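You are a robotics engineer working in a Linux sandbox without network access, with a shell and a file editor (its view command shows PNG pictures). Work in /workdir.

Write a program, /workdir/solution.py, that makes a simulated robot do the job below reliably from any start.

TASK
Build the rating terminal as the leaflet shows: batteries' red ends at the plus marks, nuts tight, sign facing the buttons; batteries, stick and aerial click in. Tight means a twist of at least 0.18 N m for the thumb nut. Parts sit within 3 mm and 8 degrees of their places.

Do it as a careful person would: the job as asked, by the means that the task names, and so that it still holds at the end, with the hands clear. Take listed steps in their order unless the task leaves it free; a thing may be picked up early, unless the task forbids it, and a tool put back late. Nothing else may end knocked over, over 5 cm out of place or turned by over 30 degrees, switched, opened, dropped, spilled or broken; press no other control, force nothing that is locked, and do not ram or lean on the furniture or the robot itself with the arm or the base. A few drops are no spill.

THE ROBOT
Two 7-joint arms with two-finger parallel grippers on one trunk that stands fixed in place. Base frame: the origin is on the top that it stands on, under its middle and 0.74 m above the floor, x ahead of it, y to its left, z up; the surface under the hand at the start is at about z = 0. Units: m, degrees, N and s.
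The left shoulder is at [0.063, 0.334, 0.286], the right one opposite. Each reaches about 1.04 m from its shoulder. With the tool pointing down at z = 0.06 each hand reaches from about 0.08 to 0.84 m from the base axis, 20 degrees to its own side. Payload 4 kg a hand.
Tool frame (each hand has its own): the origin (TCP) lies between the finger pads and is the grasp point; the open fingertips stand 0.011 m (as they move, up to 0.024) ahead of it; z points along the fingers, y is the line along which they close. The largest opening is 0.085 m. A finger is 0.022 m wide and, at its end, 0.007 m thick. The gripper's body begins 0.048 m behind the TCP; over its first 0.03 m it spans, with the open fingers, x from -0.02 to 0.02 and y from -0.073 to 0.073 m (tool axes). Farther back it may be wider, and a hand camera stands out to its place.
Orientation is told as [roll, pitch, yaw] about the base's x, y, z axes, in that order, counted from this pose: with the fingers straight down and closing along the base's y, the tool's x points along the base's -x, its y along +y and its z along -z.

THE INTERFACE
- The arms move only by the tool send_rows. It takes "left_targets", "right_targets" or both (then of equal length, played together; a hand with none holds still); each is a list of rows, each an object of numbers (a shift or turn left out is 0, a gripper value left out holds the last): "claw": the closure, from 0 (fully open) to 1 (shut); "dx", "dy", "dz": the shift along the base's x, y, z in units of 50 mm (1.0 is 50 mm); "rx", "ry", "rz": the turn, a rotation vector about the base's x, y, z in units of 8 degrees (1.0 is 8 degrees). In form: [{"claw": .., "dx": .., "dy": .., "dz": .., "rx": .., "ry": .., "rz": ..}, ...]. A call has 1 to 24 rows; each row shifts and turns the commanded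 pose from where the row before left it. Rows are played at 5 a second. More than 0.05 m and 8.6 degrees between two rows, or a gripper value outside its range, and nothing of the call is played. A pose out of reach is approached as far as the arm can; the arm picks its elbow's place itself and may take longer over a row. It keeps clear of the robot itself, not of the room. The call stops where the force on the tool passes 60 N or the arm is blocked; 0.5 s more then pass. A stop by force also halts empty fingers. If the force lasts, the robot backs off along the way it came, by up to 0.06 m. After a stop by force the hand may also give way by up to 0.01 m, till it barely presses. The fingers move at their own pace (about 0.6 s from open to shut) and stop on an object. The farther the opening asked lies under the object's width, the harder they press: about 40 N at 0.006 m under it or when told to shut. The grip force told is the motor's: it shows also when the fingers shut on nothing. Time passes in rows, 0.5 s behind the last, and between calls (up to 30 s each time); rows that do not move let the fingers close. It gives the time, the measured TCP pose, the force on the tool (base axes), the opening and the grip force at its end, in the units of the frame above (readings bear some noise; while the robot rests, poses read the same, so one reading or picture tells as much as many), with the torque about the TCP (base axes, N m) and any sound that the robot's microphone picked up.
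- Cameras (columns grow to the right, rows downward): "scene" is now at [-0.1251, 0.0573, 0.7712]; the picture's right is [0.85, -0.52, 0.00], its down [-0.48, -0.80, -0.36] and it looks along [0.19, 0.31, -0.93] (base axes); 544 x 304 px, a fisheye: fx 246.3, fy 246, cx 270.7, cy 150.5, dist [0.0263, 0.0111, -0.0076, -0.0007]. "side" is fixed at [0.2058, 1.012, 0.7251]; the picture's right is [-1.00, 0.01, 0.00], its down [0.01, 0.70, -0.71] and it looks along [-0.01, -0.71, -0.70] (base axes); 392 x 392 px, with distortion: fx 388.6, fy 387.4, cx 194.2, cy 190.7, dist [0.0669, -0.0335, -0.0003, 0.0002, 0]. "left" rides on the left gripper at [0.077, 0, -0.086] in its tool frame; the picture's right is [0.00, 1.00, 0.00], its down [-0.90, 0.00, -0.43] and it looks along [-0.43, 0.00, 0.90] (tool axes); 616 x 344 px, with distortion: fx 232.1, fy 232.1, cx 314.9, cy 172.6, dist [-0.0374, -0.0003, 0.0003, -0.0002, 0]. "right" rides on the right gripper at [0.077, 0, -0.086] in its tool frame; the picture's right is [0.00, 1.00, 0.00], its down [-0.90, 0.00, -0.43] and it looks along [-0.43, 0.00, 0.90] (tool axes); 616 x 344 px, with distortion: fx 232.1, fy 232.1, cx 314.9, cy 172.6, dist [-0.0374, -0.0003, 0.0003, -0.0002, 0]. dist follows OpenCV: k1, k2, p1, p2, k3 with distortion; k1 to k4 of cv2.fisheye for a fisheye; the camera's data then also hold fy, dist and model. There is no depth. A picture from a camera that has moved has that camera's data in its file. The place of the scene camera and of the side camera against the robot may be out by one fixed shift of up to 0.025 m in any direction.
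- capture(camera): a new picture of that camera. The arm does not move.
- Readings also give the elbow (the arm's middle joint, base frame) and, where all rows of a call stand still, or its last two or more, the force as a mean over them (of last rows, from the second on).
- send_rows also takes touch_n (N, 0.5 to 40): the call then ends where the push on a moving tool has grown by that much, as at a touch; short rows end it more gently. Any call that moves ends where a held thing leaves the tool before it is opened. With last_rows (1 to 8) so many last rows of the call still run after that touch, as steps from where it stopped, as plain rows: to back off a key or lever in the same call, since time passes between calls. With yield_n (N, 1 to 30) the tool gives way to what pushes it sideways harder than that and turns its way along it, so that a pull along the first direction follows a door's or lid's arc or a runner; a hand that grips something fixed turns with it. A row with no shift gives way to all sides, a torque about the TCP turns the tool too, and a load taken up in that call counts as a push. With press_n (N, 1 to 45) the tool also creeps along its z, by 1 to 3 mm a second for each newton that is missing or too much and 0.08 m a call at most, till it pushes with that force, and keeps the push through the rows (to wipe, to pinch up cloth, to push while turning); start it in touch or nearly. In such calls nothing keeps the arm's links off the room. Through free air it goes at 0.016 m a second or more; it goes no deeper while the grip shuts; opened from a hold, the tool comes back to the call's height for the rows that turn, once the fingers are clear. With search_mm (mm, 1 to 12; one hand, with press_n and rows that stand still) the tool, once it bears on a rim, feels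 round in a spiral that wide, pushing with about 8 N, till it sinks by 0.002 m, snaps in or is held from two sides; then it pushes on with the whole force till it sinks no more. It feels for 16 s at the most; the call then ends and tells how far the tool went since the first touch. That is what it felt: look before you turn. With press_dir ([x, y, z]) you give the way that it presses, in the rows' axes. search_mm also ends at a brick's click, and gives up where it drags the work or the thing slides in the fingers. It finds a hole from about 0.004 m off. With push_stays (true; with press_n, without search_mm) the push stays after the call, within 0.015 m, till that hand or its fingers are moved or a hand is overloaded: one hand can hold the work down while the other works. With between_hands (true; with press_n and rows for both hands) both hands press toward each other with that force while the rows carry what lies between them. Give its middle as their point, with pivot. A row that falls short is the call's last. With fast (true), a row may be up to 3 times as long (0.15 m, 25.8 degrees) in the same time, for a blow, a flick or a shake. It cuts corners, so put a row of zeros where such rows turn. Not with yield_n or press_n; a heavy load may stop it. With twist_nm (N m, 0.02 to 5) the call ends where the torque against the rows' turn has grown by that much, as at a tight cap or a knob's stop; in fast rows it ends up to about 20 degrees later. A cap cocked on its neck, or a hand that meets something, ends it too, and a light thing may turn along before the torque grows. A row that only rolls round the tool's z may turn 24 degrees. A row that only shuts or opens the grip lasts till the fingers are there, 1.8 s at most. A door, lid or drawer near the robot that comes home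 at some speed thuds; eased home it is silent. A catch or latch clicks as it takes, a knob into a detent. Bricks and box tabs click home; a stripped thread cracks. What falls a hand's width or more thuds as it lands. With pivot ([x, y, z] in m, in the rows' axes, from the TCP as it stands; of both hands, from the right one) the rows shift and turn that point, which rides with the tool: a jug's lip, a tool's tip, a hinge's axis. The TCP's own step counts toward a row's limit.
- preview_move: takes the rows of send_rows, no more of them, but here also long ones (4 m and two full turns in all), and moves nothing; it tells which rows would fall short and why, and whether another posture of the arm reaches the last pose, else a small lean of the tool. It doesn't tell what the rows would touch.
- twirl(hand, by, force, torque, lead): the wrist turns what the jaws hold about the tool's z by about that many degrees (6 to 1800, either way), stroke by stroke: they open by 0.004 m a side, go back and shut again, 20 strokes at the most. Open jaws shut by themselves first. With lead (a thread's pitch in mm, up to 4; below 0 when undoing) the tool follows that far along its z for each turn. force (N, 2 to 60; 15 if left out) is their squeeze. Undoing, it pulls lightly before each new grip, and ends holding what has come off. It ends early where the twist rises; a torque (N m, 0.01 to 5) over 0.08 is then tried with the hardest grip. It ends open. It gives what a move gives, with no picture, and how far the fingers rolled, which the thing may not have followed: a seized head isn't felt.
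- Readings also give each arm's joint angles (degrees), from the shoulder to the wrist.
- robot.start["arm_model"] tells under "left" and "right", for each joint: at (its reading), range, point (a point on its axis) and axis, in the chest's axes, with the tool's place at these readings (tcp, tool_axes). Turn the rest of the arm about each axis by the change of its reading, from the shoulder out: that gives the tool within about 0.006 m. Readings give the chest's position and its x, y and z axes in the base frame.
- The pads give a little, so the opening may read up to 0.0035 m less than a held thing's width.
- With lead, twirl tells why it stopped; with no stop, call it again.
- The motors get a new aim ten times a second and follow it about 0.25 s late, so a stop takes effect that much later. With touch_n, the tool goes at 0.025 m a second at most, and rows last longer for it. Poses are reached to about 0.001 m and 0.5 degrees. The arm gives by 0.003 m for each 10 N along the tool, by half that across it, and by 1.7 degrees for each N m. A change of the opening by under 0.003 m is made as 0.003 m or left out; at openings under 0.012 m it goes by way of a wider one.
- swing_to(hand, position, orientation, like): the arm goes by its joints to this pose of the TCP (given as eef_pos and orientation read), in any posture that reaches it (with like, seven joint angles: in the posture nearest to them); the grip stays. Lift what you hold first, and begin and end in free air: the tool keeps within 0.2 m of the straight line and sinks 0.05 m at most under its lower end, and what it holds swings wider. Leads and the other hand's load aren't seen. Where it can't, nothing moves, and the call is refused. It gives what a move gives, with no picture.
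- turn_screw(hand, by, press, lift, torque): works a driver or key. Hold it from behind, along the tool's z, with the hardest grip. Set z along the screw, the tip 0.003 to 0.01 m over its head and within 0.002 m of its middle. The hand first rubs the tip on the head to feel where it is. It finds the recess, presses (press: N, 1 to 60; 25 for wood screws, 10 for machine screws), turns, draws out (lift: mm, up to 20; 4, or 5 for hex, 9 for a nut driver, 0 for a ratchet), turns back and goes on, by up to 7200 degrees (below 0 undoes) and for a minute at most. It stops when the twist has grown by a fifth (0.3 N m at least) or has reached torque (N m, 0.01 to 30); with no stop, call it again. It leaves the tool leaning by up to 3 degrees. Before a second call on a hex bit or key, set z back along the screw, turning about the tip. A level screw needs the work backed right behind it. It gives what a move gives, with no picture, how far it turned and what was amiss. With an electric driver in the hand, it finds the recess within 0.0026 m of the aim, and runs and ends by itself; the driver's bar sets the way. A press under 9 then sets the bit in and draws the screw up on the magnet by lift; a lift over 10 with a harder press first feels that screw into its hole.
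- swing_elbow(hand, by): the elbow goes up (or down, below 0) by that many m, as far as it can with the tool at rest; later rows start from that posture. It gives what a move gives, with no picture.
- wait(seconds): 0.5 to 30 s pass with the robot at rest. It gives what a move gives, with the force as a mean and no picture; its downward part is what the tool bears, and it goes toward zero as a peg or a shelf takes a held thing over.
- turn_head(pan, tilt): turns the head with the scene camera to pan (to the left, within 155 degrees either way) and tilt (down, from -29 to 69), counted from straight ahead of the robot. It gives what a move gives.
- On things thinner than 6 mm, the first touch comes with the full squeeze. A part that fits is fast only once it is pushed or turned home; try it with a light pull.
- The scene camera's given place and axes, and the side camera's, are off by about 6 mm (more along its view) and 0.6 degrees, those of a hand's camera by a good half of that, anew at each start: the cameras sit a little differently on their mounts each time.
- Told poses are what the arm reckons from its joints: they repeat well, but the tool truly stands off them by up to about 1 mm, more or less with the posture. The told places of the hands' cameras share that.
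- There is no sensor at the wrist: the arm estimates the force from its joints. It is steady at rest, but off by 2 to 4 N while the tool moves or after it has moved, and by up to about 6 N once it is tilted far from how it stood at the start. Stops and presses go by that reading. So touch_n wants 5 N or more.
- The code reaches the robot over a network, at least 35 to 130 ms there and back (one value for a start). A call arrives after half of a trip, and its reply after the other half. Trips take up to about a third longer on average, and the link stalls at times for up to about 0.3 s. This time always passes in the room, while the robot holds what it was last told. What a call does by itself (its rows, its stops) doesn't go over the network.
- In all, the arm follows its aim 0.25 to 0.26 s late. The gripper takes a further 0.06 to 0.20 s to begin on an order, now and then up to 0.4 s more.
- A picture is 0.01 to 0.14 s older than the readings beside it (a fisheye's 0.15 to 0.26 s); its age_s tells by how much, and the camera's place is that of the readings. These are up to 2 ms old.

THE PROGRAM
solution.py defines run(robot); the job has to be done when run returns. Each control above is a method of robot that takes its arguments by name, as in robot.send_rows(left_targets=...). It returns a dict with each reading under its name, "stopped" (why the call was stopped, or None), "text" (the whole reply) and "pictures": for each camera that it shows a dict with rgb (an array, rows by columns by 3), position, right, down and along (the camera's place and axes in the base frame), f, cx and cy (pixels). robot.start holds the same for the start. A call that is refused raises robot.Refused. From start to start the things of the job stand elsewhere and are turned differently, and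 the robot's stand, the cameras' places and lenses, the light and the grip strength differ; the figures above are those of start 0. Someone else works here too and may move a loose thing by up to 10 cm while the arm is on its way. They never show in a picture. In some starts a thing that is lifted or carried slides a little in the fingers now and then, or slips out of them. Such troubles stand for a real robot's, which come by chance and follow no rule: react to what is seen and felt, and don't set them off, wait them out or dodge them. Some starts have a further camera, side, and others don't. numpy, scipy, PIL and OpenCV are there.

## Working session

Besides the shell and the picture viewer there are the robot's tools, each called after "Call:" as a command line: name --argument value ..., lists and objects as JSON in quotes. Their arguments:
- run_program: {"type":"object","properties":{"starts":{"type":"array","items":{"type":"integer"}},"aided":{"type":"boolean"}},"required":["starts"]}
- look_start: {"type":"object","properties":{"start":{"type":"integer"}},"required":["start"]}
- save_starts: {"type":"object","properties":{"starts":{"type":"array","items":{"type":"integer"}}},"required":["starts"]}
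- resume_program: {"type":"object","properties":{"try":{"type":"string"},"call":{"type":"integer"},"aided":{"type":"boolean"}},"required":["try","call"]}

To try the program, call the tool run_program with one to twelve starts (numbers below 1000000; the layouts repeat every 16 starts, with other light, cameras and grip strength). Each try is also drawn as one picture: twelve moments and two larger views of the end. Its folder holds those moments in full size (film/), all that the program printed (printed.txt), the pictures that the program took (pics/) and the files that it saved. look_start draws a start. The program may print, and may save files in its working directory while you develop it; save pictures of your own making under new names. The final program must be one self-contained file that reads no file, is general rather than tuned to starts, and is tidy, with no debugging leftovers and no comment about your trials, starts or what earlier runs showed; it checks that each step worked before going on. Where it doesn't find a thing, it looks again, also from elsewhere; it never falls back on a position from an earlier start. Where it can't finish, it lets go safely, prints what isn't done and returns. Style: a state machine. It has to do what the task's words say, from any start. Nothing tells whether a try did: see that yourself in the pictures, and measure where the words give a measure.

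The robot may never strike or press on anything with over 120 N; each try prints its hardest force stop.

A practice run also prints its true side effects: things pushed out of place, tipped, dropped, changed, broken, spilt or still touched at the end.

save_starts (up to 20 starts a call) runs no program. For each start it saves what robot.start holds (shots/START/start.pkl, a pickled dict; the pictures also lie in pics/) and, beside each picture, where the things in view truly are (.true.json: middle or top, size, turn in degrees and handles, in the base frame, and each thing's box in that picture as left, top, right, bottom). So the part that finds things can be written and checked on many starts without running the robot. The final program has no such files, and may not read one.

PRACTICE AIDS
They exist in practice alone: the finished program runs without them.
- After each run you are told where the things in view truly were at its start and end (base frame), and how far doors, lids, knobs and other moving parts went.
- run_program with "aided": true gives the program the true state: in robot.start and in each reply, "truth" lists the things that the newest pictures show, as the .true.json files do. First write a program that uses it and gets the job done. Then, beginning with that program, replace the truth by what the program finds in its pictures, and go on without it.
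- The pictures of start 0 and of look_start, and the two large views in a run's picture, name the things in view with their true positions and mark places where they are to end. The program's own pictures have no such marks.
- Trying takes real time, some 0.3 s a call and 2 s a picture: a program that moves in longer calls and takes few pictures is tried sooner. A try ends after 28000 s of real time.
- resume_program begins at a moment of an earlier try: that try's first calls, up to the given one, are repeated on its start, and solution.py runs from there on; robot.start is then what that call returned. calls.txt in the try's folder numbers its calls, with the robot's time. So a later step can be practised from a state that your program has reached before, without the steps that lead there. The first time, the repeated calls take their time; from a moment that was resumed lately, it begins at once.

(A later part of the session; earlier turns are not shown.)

View /tmp/t.png

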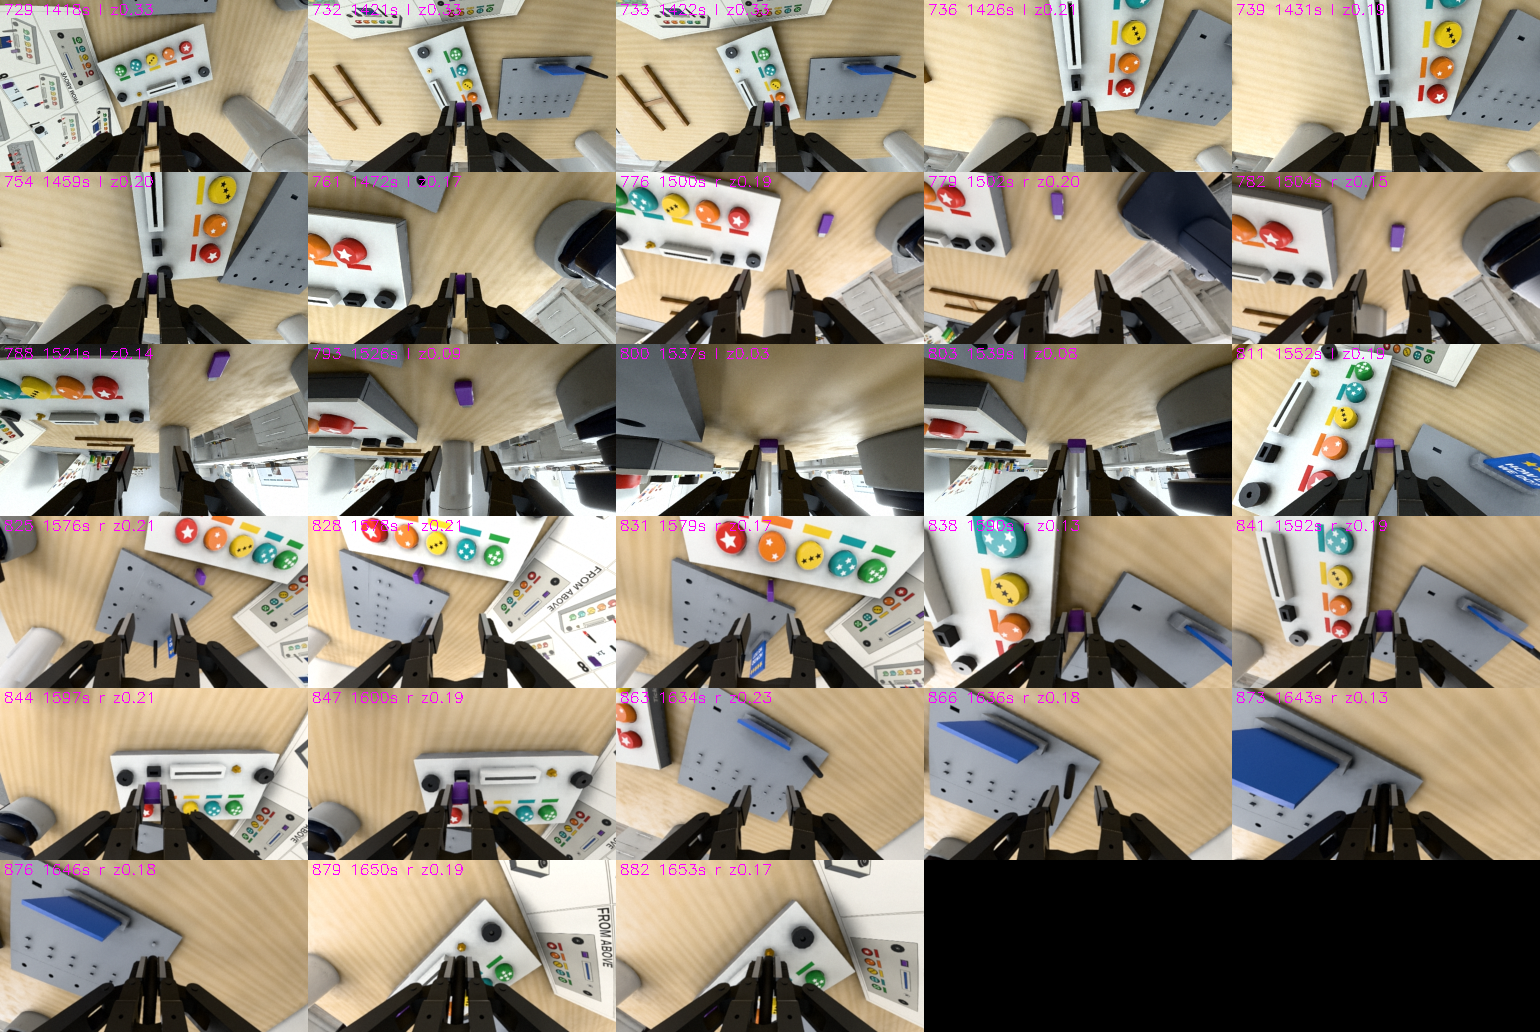

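View /workdir/runs/048_start126/film.png

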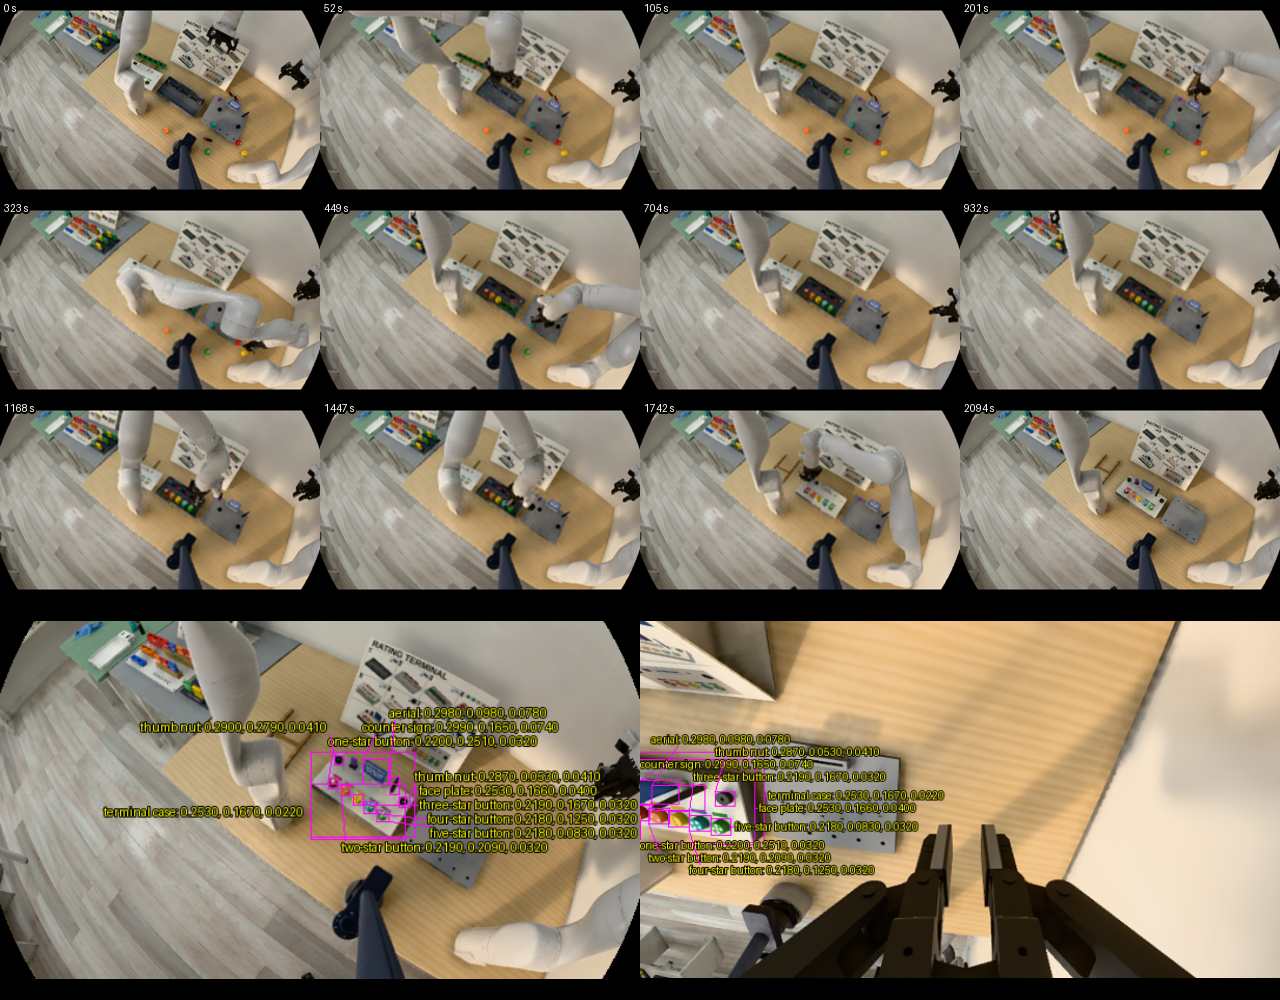

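```bash
cd /workdir && ls src dev runs | head -80 && cat src/40_job.py
```

```text
dev:
L004.pkl
ba.py
base.py
c1.py
cal0.pkl
calb.py
case0.pkl
ch.py
cy.sh
d1.py
d2.py
data.py
dims.py
e1.py
e2.py
e3.py
e4.py
ed.py
fb.py
fb.sh
fc.py
fc.sh
fd.py
fe.py
fv.py
fw.py
g1.py
g2.py
g3.py
g4.py
g5.py
g6.py
g7.py
g8.py
gd.py
gs.py
harness.py
hb.py
hc.py
hd.py
hs.py
ins.py
ip.py
l1.py
lg.sh
lib0.py
mk.sh
mm.sh
mock.py
mont.py
nv.py
p1.py
p2.py
pl.py
pl.sh
plate0.pkl
pp.py
pv.py
r1.py
sb.sh
sheet.py
st.py
t1.py
tb.py
w1.py
x.py

runs:
003_start0
004_start0
005_start0
006_start0
007_start0
008_start0
009_start16
009_start22
010_start33
010_start34
010_start35


# --------------------------------------------------------------------------- the job

FAR_END = 0.69  # a wall may stand this far ahead of the robot
PATIENCE = 20  # setbacks allowed for one part
DETOUR = 7.0  # what putting a part down on the way costs, in the measure of a grasp's cost
ASKEW = slack((1.2, 0.4, 2), (1, 2, 2))  # how far a part may sit from where the fingers took it
SETTLED = slack((2, 2, 2), (2, 2, 3))
THREAD_TURNS, THREAD_PITCH, TIGHT = 6, 1.0, 0.18  # turns, mm a turn, N m


class Job:
    """The state machine: each state is a method that does one step and gives the next state."""

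    def __init__(self, robot):
        self.robot = robot
        readings = dict(robot.start)
        self.left, self.right = self.arms = [Arm(robot, readings, side) for side in ("left", "right")]
        self.left.other, self.right.other = self.right, self.left
        self.case, self.tray = Thing("case", CASE_FINDER), Thing("tray", TRAY_FINDER)
        self.parts = parts_list(self.case)
        self.board, self.plate = (thing for thing in self.parts if isinstance(thing.finder, Flat))
        self.sign = self.parts[-1]
        self.things = [self.tray, self.case] + self.parts
        self.table = np.ones(GRID.shape[:2], bool)
        self.right_end = min(-0.39, self.right.pose[1, 3] - 0.085, self.right.read("elbow")[1] - 0.06)
        self.set_parking()
        self.leaflet, self.rest = None, []
        self.views, self.arm, self.failed = [], self.right, None
        self.part = self.move = self.goal = self.held = None
        self.misfits = 0

    # ---- what is where

    @property
    def furniture(self):
        walls = [(WALL, shift(0, self.right_end, 0)), (WALL, level(FAR_END, 0, 0, 90))]
        return [(TRUNK, np.eye(4))] + walls + ([] if self.leaflet is None else [(LEAFLET, self.leaflet)])

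    def bodies(self, *without):
        return self.furniture + [(thing.shape, thing.pose) for thing in self.things if thing.pose is not None and thing not in without]

    def seat(self, thing):
        return self.case.pose @ thing.seat

    def set_case(self, pose):
        self.case.pose = level(*pose[:2, 3], 0, yaw_of(pose))
        for thing in self.parts:
            if thing.fitted:
                thing.pose = self.seat(thing)

    def see_table(self):
        """Moves the wall on the right back as far as the latest views show the table."""
        right_end, left_end = table_ends(Evidence(self.views, self.furniture[:1]))
        self.right_end = min(self.right_end, right_end)
        self.set_parking()
        self.table = (GRID[..., 1] > self.right_end + 0.01) & (GRID[..., 1] < left_end - 0.01) & (GRID[..., 0] > 0)

    def on_seat(self, thing):
        """Whether a part that is not yet fitted stands in or on its seat."""
        offset = thing.centre - carry(self.seat(thing), thing.shape.middle)
        return length(offset[:2]) < 4 * MM and offset[2] < thing.kind.depth + 2 * MM

    def unfastened(self):
        """The small parts that only rest in their seats and have not been inspected since they were fitted."""
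        return [thing for thing in self.parts if thing.fitted and isinstance(thing.finder, Small)
                and not (thing.inspected or thing.kind.clicks or thing.kind.screws)]

    def accept(self, thing):
        thing.fitted, thing.inspected, thing.pose, self.failed = True, False, self.seat(thing), None
        return self.choose

    def look(self):
        view = self.arm.look()
        view.side, view.in_the_way = self.arm.side, self.arm.other.bodies
        return view

    def evidence(self, thing):
        """What the latest views show of a thing."""
        perches = thing.kind.perches if thing.kind else ()
        return Evidence(self.views, self.bodies(thing), [moved(self.seat(thing), height * EZ) for height in perches])

    def search(self, thing, where):
        """Looks for a thing in the latest views: at its place in the tray, if it has one, and then anywhere."""
        if not self.views:
            return None
        evidence = self.evidence(thing)
        if thing.home is not None and self.tray.pose is not None:
            home = self.tray.pose @ thing.home
            pose, merit = thing.finder.confirm(evidence.around(carry(home, thing.shape.middle)), [(home, 1)])
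            if merit > 0.35:
                return pose
        return thing.finder.find(evidence, where)

    def find_large(self, *things):
        """Looks for the things afresh, one after the other."""
        for thing in things:
            thing.pose = None
        for thing in things:
            thing.pose = self.search(thing, self.table)

    def relocate(self, thing):
        """Finds a loose part again in the latest views, where it was or near there."""
        thing.last_seen = thing.centre
        thing.pose = thing.finder.near(self.evidence(thing), thing.pose)
        if thing.pose is None:
            thing.pose = self.search(thing, self.table & (lengths(GRID[..., :2] - thing.last_seen[:2]) < 0.14 + thing.shape.reach))

    def refind(self):
        self.relocate(self.part)
        if self.part.pose is None:
            raise Setback(f"the {self.part.name} is no longer where it was")

    def spare_room(self, pose):
        """How much room a hand has to spare for turning the present nut, with the case at this pose."""
        stud = shift(*(pose @ self.part.seat)[:2, 3], 0)
        spans = np.array([arm.postures([pointing(stud[:3, 3] + z * EZ, 0) for z in (0.068, 0.068 + HOVER)])[0] for arm in self.arms])
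        reach = np.minimum(spans - 0.245, 0.722 - spans).min(1).max()
        return reach if reach < 0 else clearance([stud], TURNING_HAND, self.furniture, reach)

    def holding(self):
        width = self.move.hold.width
        return width - 2.4 * MM < self.arm.width < width + 7 * MM

    def check_hold(self):
        if not self.holding():
            raise Setback(f"the {self.part.name} is not in the hand")

    def see_held(self, view, leeway, close=False):
        """Measures how the part sits in the fingers. Close over its seat, whose edges mislead, it only follows small shifts."""
        self.check_hold()
        pinch = view.tool @ shift(0, 0, fingertip(self.arm.width) - 6 * MM)
        shape = HELD_STICK if self.part.shape is STICK else self.part.shape
        others, expected = self.bodies(self.part), view.tool @ self.held
        if close:
            pose, quality = fit([view], shape, expected, others, leeway / 2, (3, 3, 2, 2, 1.5), pinch)
        else:
            pose, quality = trace_held(view, shape, expected, others, leeway, pinch)
        if quality > 0.45:
            self.held = inverse(view.tool) @ pose

    def in_place(self, thing):
        """Whether the latest views show a part at its seat. The face plate hides the case, so it is given more leeway."""
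        seat, leeway, others = self.seat(thing), 6 * MM, self.bodies(thing)
        if thing is not self.plate:
            seat, leeway = self.see_case(self.views, thing.guide, self.bodies(thing.guide)) @ thing.seat, 2.8 * MM
        pose, quality = refit(self.views, thing.shape, seat, others, SETTLED)
        if isinstance(thing.finder, Small):
            quality += 0.1 + 0.25 * max(Evidence([view], others).cover(thing.shape, pose)[0] for view in self.views)
        if thing is self.sign and sign_print(Evidence(self.views, others), pose) < 1.2:
            return False
        meant = carry(seat, thing.shape.corners)
        misses = (carry(pose, thing.shape.corners) - meant)[meant[:, 2] < meant[:, 2].min() + 0.025]
        near = lengths(misses[:, :2]).max() < leeway and np.abs(misses[:, 2]).max() < 2.8 * MM and apart(pose, seat)[1] < 7
        return near and quality > 0.58

    def checked(self, thing):
        """Whether the latest views, or else closer ones, show a part at its seat."""
        if self.views and self.in_place(thing):
            return True
        self.look_closely(thing)
        return bool(self.views) and self.in_place(thing)

    def see_case(self, views, guide, others):
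        """Measures where the case is, by the guide; gives its pose as these views have it."""
        shape = CLOSE_CASE if guide is self.case else guide.shape
        pose, quality = refit(views, shape, guide.pose, others, slack((3, 3, 0.5), (0.2, 0.2, 1.5)))
        if quality < (0.4 if apart(pose, guide.pose)[0] < 6 * MM else 0.72):
            raise Astray("the case is not where it was")
        pose = pose if guide is self.case else pose @ inverse(guide.seat)
        self.set_case(pose)
        return pose

    # ---- moving about

    def set_parking(self):
        self.left.parking = pointing((0.24, 0.66, 0.33), 240)
        self.right.parking = pointing((0.46, max(-0.36, self.right_end + 0.26), 0.33), 190)

    def park(self, arm):
        self.arm = arm
        if apart(arm.aim, arm.parking)[0] > 0.02:
            self.go(arm.parking)

    def use(self, arm):
        """Makes an arm the one at work, and takes the other out of its way."""
        self.park(arm.other)
        self.arm = arm

    def go(self, goal, onward=()):
        """Takes the hand to the goal with what it holds."""
        load, carried = np.zeros((0, 4)), []
        if self.held is not None:
            load, carried = self.part.shape.balls(12 * MM), [self.part]
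            load[:, :3] = carry(self.held, load[:, :3])
        arm, bodies = self.arm, self.bodies(*carried) + self.arm.other.bodies
        try:
            arm.travel(goal, bodies, load, onward)
        except NoWay:
            if np.abs(arm.read("joint angles"))[[2, 4]].max() < 60:
                raise
            arm.untangle(arm.parking)
            arm.travel(goal, bodies, load, onward)

    def go_to_any(self, poses):
        """Takes the hand to the first of the poses that it reaches with ease; tells whether there was one."""
        strains, balls = self.arm.strain(poses), hand_balls(round(self.arm.width, 3))
        easiest = (poses[k] for k in np.argsort(strains.round(1), kind="stable") if strains[k] < np.inf)
        for pose in itertools.islice((pose for pose in easiest if clearance([pose], balls, self.bodies(), 0.02) >= 0.02), 4):
            with contextlib.suppress(NoWay):
                self.go(pose)
                return True
        return False

    def view_from(self, point, far, bearing):
        """A picture of a point, with the hand about that far from it and turned by about bearing from the arm's line."""
        away = unit((point - self.arm.shoulder) * (1, 1, 0))
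        yaw = bearing_of(away) + 180 + bearing
        poses = [moved(pointing(point, yaw + turned, pitch) @ shift(0.02, 0, -far - more), out * away)
                 for turned in (0, 30, -30) for more in (0, 0.04) for pitch in (0, -15, 15) for out in (0, -0.05, 0.05, -0.1, 0.1)]
        return [self.look()] if self.go_to_any(poses) else []

    def view_face(self, point, normal):
        """A picture of an upright face from above and in front of it."""
        poses = [pointing(point + out * normal + up * EZ, bearing_of(-normal) + turned, pitch) @ shift(*-NOMINAL_MOUNT[:3, 3])
                 for out, up in ((0.11, 0.19), (0.14, 0.25), (0.08, 0.19)) for pitch in (0, 15) for turned in (60, -60, 90, -90)]
        return [self.look()] if self.go_to_any(poses) else []

    def use_handiest(self, point):
        """Puts to work the arm that is most at ease at a point."""
        poses = [pointing(point, yaw) for yaw in range(0, 360, 45)]
        self.use(min(self.arms, key=lambda arm: min(arm.strain(poses).min(), 9) + 0.5 * (arm is not self.arm)))

    def look_over(self, point, far):
        """Two pictures of a point from different sides."""
        if self.held is None:
            self.use_handiest(point + far * EZ)
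        twist = np.random.uniform(-30, 30)
        self.views = [view for bearing in (-45, 45) for view in self.view_from(point, far, bearing + twist)]
        for view in self.views:
            view.in_the_way = view.in_the_way + ([] if self.held is None else [(self.part.shape, view.tool @ self.held)])

    def look_closely(self, thing):
        """Two close pictures of a part; of the sign, unless it lies, one of each face."""
        if thing is not self.sign or abs(thing.pose[2, 1]) > 0.7:
            return self.look_over(thing.centre, 0.13)
        self.views = []
        for normal in (side * unit(thing.pose[:3, 1] * (1, 1, 0)) for side in SIDES):
            self.use_handiest(thing.centre + 0.08 * normal + 0.1 * EZ)
            self.views += self.view_face(thing.centre, normal)

    def look_everywhere(self, stray):
        """Pictures of the whole table from both hands; the places they are taken from stray by up to that much."""
        self.views = []
        for arm, places in ((self.right, [(0.33, 0.06), (0.2, -0.02), (0.33, -0.12), (0.38, -0.34)]),
                            (self.left, [(0.33, 0.66), (0.33, 0.45), (0.33, 0.24), (0.18, 0.16)])):
            self.use(arm)
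            arm.grip(FULL_OPENING)
            for place in places:
                if arm is self.right and self.part is None:
                    self.see_table()
                x, y = np.array(place) + np.random.uniform(-stray, stray, 2)
                spot, yaw = (x, max(y, self.right_end + 0.26), 0.3), 180 + np.random.uniform(-stray, stray) * 700
                if self.go_to_any([pointing(spot, yaw, pitch) for pitch in (12, 0, 25)][:3 if stray else 1]):
                    self.views.append(self.look())

    def placing(self, height):
        """The tool's pose that has the held part that high above its goal."""
        return moved(self.goal @ self.move.place.spin @ inverse(self.held), height * EZ)

    def short(self):
        """How far the held part stands above its goal."""
        return self.arm.pose[2, 3] - self.placing(0)[2, 3]

    def resting_places(self, rests):
        return resting_places(self.part.shape, rests, self.arms, self.bodies(self.part) + self.rest, self.table, self.part.centre)

    def plan(self):
        """The part's next move: to its seat, or to a place from where that is easier, at once or by tipping it over."""
        thing = self.part
        bodies, whim = self.bodies(thing), thing.whim
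        kind, arms, source = thing.kind, self.arms, None
        if self.held is None:
            source = Grasps(kind, thing.pose, arms, bodies, whim, self.on_seat(thing))
        else:
< truncated lines 368-502 >
        self.see_case([self.look()], plate, self.bodies(plate))
        self.reach_for(plate.pose @ hold.tool, plate.name)
        arm.grip(0)
        arm.play([pose @ hold.tool for pose in between(plate.pose, goal, 5 * MM, 2)], touch_n=25)
        self.set_case(arm.pose @ inverse(plate.seat @ hold.tool))
        arm.grip(grasp.opening)
        arm.line(backed(arm.aim, HOVER), 0.02)
        self.see_case([self.look()] + self.view_from(plate.centre, 0.14, 0), plate, self.bodies(plate))
        return self.choose

    def seek(self):
        """Looks for a part that is missing: by turns around where it was and all over the table, then closely at any trace."""
        thing = self.part
        thing.searches += 1
        if thing.last_seen is None or thing.searches % 2 == 0 or thing.tries % 5 == 4:
            self.look_everywhere(0.05)
            tray = self.search(self.tray, self.table)
            self.tray.pose = self.tray.pose if tray is None else tray
        elif thing.searches == 1:
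            self.look_over(thing.last_seen * (1, 1, 0), 0.22)
        else:
            self.look_over((thing.last_seen + np.random.uniform(-0.06, 0.06, 3)) * (1, 1, 0), 0.14)
        thing.pose = self.search(thing, self.table)
        if thing.pose is None and self.views and isinstance(thing.finder, Small):
            traces = list(thing.finder.spots(Evidence(self.views, self.bodies()), self.table))
            if traces:
                self.look_over(traces[(thing.searches - 1) // 2 % len(traces)], 0.12)
                thing.pose = self.search(thing, self.table)
        if thing.pose is None:
            raise Setback(f"the {thing.name} was not found")
        thing.searches = 0
        return self.approach

    def approach(self):
        """Looks at the part from beside and from above its grasp, until the grasp holds good."""
        thing = self.part
        if thing is self.sign and thing.tries:
            self.look_closely(thing)
            self.refind()
        self.move = self.plan()
        for _ in range(3):
            grasp, centre = self.move.pick, thing.centre
            self.use(self.move.arm)
            self.arm.grip(max(grasp.opening, 0.04))
            asides = [backed(grasp.tool, 0.1) @ shift(x, side * y, 0) for x, y in ((0, 0.08), (-0.03, 0.05)) for side in SIDES]
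            self.views = [self.look() for poses in ([asides[::2], asides[1::2]] if thing.tries else [asides]) if self.go_to_any(poses)]
            self.go(backed(grasp.tool, HOVER))
            self.views.append(self.look())
            self.refind()
            for other in self.parts if thing.tries else ():
                if not (other is thing or other.fitted or other.pose is None) and length(other.centre - centre) < 0.1:
                    self.relocate(other)
            self.move = self.plan()
            if length(thing.centre - centre) < 0.02 and self.move.arm is self.arm:
                break
        if self.on_seat(thing) and angle(thing.pose[:3, 2], self.seat(thing)[:3, 2]) < 12:
            if thing.kind.clicks and not isinstance(self.failed, Stuck):
                return self.push_home
            if not (thing.kind.clicks or thing.kind.screws) and self.checked(thing):
                return self.accept(thing)
        return self.pick

    def pick(self):
        thing, grasp = self.part, self.move.pick
        self.use(self.move.arm)
        arm = self.arm
        arm.grip(grasp.opening)
        self.reach_for(grasp.tool, thing.name)
        if lies_flat(thing.shape, thing.pose):
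            arm.skim(self.move.hold.width + 4 * MM)
        if thing.kind.screws and self.on_seat(thing):
            self.unscrew()
        arm.grip(0)
        if arm.width > self.move.hold.width + 1.6 * MM:
            arm.grip(arm.width + 6 * MM)
            raise Setback(f"the fingers did not take the {thing.name} squarely")
        self.held = inverse(self.move.hold.tool)
        self.see_held(self.look(), slack((2.5, 0.4, 0.5), (1, 1, 2)))
        arm.line(moved(arm.aim, 0.02 * EZ), 7 * MM)
        arm.line(moved(arm.aim, 0.03 * EZ))
        return self.bring

    def unscrew(self):
        for _ in range(5):
            self.arm.twirl(-900, THREAD_PITCH, 0.7)
            if self.holding():
                return
        raise Setback("the thumb nut does not come off")

    def bring(self):
        """Carries the part to just above its seat, or above a resting place."""
        view = self.look()
        self.see_held(view, ASKEW)
        self.part.pose = view.tool @ self.held
        self.move = self.plan()
        self.goal = self.move.goal
        self.go(self.placing(self.part.kind.depth + 0.025), [self.placing(0)])
        return self.align if np.allclose(self.goal, self.seat(self.part)) else self.set_down

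    def set_down(self):
        self.part.tries += 1
        self.see_held(self.look(), ASKEW)
        self.arm.line(self.placing(0.03))
        if self.arm.feel(self.placing(-0.02), 2 * MM, 6):
            self.arm.press(5, 2)
        self.arm.grip(self.arm.width + 0.8 * MM)  # fingers that open at once would kick it over
        self.let_go(self.move.place.opening)
        return self.choose

    def align(self):
        """Lines the part up with its seat, both seen in the same picture."""
        thing = self.part
        for height in (9 * MM, 3 * MM, 3 * MM):
            view = self.look()
            self.see_held(view, ASKEW, close=height < 5 * MM)
            if self.misfits >= 3:
                raise Setback(f"the {thing.name} sits badly in the hand")
            others = self.bodies(thing, thing.guide) + [(thing.shape, view.tool @ self.held)]
            self.goal = self.see_case([view], thing.guide, others) @ thing.seat
            pose = self.placing(thing.kind.depth + height)
            aside = length((pose - self.arm.aim)[:2, 3])
            self.arm.line(moved(pose, max(0, self.arm.aim[2, 3] - pose[2, 3]) * EZ))
            if self.arm.aim[2, 3] > pose[2, 3] + 0.1 * MM and self.arm.feel(pose, 4 * MM, 9):
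                self.misfits += 1
                self.held = inverse(self.arm.pose) @ moved(self.arm.pose @ self.held, (thing.kind.depth - self.short()) * EZ)
                raise Setback(f"the {thing.name} hangs lower than it seemed")
            if height < 5 * MM and aside < MM:
                break
        return self.insert

    def insert(self):
        """Lowers the part into its seat, feeling for the way in where it bears on the rim."""
        arm, thing, kind = self.arm, self.part, self.part.kind
        arm.clicked = False
        arm.feel(self.placing(-4 * MM), 1.5 * MM, 6)
        self.check_hold()
        if self.short() > kind.entered - 1.5 * MM:
            arm.press(7, 3)
        rim = self.short()
        if (rim > kind.entered or (kind.clicks and self.misfits)) and kind is not BATTERY_KIND:
            arm.press(10, 3, search_mm=3.5)
        if kind.clicks:
            arm.press_to_click()
        arm.ease()
        highest = np.clip(rim - 3 * MM, kind.entered, kind.entered + 3 * MM)
        click_due = kind.clicks and not self.move.hold.frail and self.misfits < 2
        if not arm.clicked and (click_due or not (2.5 if kind.screws else -5) * MM < self.short() < highest):
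            self.misfits += 1
            if kind.screws:
                arm.play(between(arm.aim, moved(arm.aim @ turn(EZ, -45), 0.3 * MM * EZ)))  # in case it has caught the thread
            raise Setback(f"the {thing.name} did not go in")
        return self.tighten if kind.screws else self.release

    def push_home(self):
        """Presses a part that stands in its seat the rest of the way, with the shut fingertips on its top."""
        thing, arm = self.part, self.arm
        seated = np.r_[thing.centre[:2], carry(self.seat(thing), thing.shape.corners)[:, 2].max() + fingertip(0)]
        if not self.go_to_any([pointing(seated + 0.04 * EZ, yaw) for yaw in range(0, 360, 30)]):
            raise NoWay(f"the top of the {thing.name} is out of reach")
        arm.grip(0)
        arm.clicked = False
        touched = arm.feel(moved(arm.aim, -0.044 * EZ), 2 * MM, 6)
        if touched:
            arm.press_to_click()
        down = touched and abs(arm.pose[2, 3] - seated[2]) < 1.5 * MM
        arm.line(moved(arm.aim, HOVER * EZ), 0.02)
        if not (arm.clicked or down):
            raise Stuck(f"the {thing.name} does not click in")
        return self.accept(thing)

    def tighten(self):
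        """Runs the nut down its stud, and turns it on until it bears the twist."""
        arm, nut, width = self.arm, self.part, self.move.hold.width
        nut.pose, self.held = arm.pose @ self.held, None
        arm.grip(width + 9 * MM)
        height = self.goal[2, 3] + (THREAD_TURNS * THREAD_PITCH - 3) * MM + fingertip(width)
        arm.line(pointing((*nut.centre[:2], height), heading(arm.pose)[0]))
        turns = 0
        for _ in range(7):
            rolled, stopped = arm.twirl(360 * np.clip(THREAD_TURNS + 0.3 - turns, 0.6, 2.5), THREAD_PITCH, 1.4 * TIGHT)
            turns += rolled / 360
            if stopped and turns < THREAD_TURNS - 2:
                break
            if stopped and any(arm.wrench(5) > 1.7 * TIGHT for _ in range(8)):
                self.accept(nut)
                arm.untangle(arm.parking)
                return self.choose
        raise Setback("the thumb nut did not get tight")

    def let_go(self, opening):
        self.part.pose, self.held = self.arm.pose @ self.held, None
        self.arm.grip(opening)
        self.arm.line(backed(self.arm.aim, HOVER), 0.02)

    def release(self):
        """Lets go, and looks whether the part sits in its place."""
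        thing = self.part
        self.let_go(self.move.place.opening)
        if thing.kind.clicks:
            return self.accept(thing) if self.arm.clicked else self.approach
        self.views = [self.look()]
        if not self.checked(thing):
            raise Setback(f"the {thing.name} is not in its place")
        return self.accept(thing)

    def inspect(self):
        """Looks from the front whether the parts that only rest in their seats are still there."""
        self.look_over(carry(self.case.pose, (0, -0.06, 0.03)), 0.17)
        for thing in self.unfastened():
            thing.inspected = True
            if not self.checked(thing):
                self.failed = Setback(f"the {thing.name} is not in its place")
                thing.tries += 1
                thing.lose()
        return self.choose

    # ---- the states: setbacks and the end

    def recover(self):
        """Gets the hand clear after a setback, and takes the work up again."""
        arm, thing = self.arm, self.part
        arm.ease()
        if self.held is not None:
            arm.take(self.robot.wait(seconds=1))
            if not self.holding():
                thing.pose, thing.last_seen, self.held = None, arm.pose[:3, 3], None
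                arm.grip(arm.width + 8 * MM)
        if arm.pose[2, 3] < 0.16:
            arm.play(between(arm.aim, backed(arm.aim, 0.04), 0.01))
        if isinstance(self.failed, NoWay):
            with contextlib.suppress(self.robot.Refused):
                arm.untangle(arm.parking)
        if thing is None:
            return self.find_case if self.sign.fitted else self.survey
        if self.held is None and thing.pose is not None and isinstance(self.failed, (NoGrasp, NoWay)):
            return self.examine
        if isinstance(self.failed, Astray) or self.misfits == 2 or (self.held is None and thing.tries % 3 == 0):
            return self.find_case
        return self.choose if self.held is None else self.bring

    def examine(self):
        """Looks closely at how a part lies that there was no getting at, and whether a grasp can take it after all."""
        self.look_closely(self.part)
        self.refind()
        with contextlib.suppress(NoGrasp):
            self.plan()
            return self.choose
        return self.draw_out

    def draw_out(self):
        """Draws a part that is hemmed in out into the open, with the shut fingertips pressed on its top."""
        thing = self.part
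        self.left.barred, self.right.barred = [], []
        for arm, tool, step in ways_out(thing.shape, thing.pose, self.arms, self.bodies(thing), thing.tries):
            self.use(arm)
            self.go(backed(tool, HOVER), [tool, moved(tool, step)])
            arm.grip(0)
            if arm.feel(moved(tool, -8 * MM * EZ), 3 * MM, 6):
                arm.play(between(arm.aim, moved(arm.aim, step), 4 * MM), press_n=7, press_dir=[0, 0, -1])
            arm.line(backed(arm.aim, HOVER))
            break
        thing.lose()
        return self.find_case

    def find_case(self):
        """Looks whether the case is still where it was or has been shifted; by its face plate once that is on."""
        self.look_over(self.case.centre, 0.22)
        guide, before = self.plate if self.plate.fitted else self.case, self.case.pose
        loose = [(thing.shape, thing.pose) for thing in self.things
                 if thing.pose is not None and not thing.fitted and thing not in (self.case, self.part)]
        best, now = 0.5, None
        for spot in [before, *guide.finder.spots(Evidence(self.views, self.furniture + loose), self.table)] if self.views else []:
            if best < 0.75:
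                self.set_case(spot @ turn(EZ, 180 * (apart(spot, before)[1] > 90)))
                pose, quality = refit(self.views, guide.shape, guide.pose, self.bodies(guide), CASE_FINDER.leeway)
                if quality > best:
                    best, now = quality, pose
        self.set_case(before if now is None else now)
        if now is None and isinstance(self.failed, Astray):
            raise Astray("the case was not found")
        return self.choose if self.held is None else self.bring

    def finish(self):
        """Puts down what is still held, takes the hands clear and tells what is not done."""
        with contextlib.suppress(Setback, self.robot.Refused):
            if self.held is not None:
                self.arm.feel(moved(self.arm.aim, -self.arm.aim[2, 3] * EZ), 5 * MM, 6)
                self.let_go(self.arm.width + 8 * MM)
            for arm in (self.arm, self.arm.other):
                self.park(arm)
        undone = [thing.name for thing in self.parts if not thing.fitted]
        print(f"Not done: {', '.join(undone)} ({self.failed})." if undone else "The terminal is built.")

    def step(self, state):
        """Runs a state. A failed check, a refused call or a measurement that has no solution leads to recovery."""
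        try:
            return state()
        except (Setback, self.robot.Refused, ValueError) as setback:
            self.failed, thing = setback, self.part or self.case
            thing.tries += 1
            return self.recover if thing.tries <= PATIENCE else self.finish


def run(robot):
    job = Job(robot)
    state = job.rise
    while state is not None:
        state = job.step(state)
```

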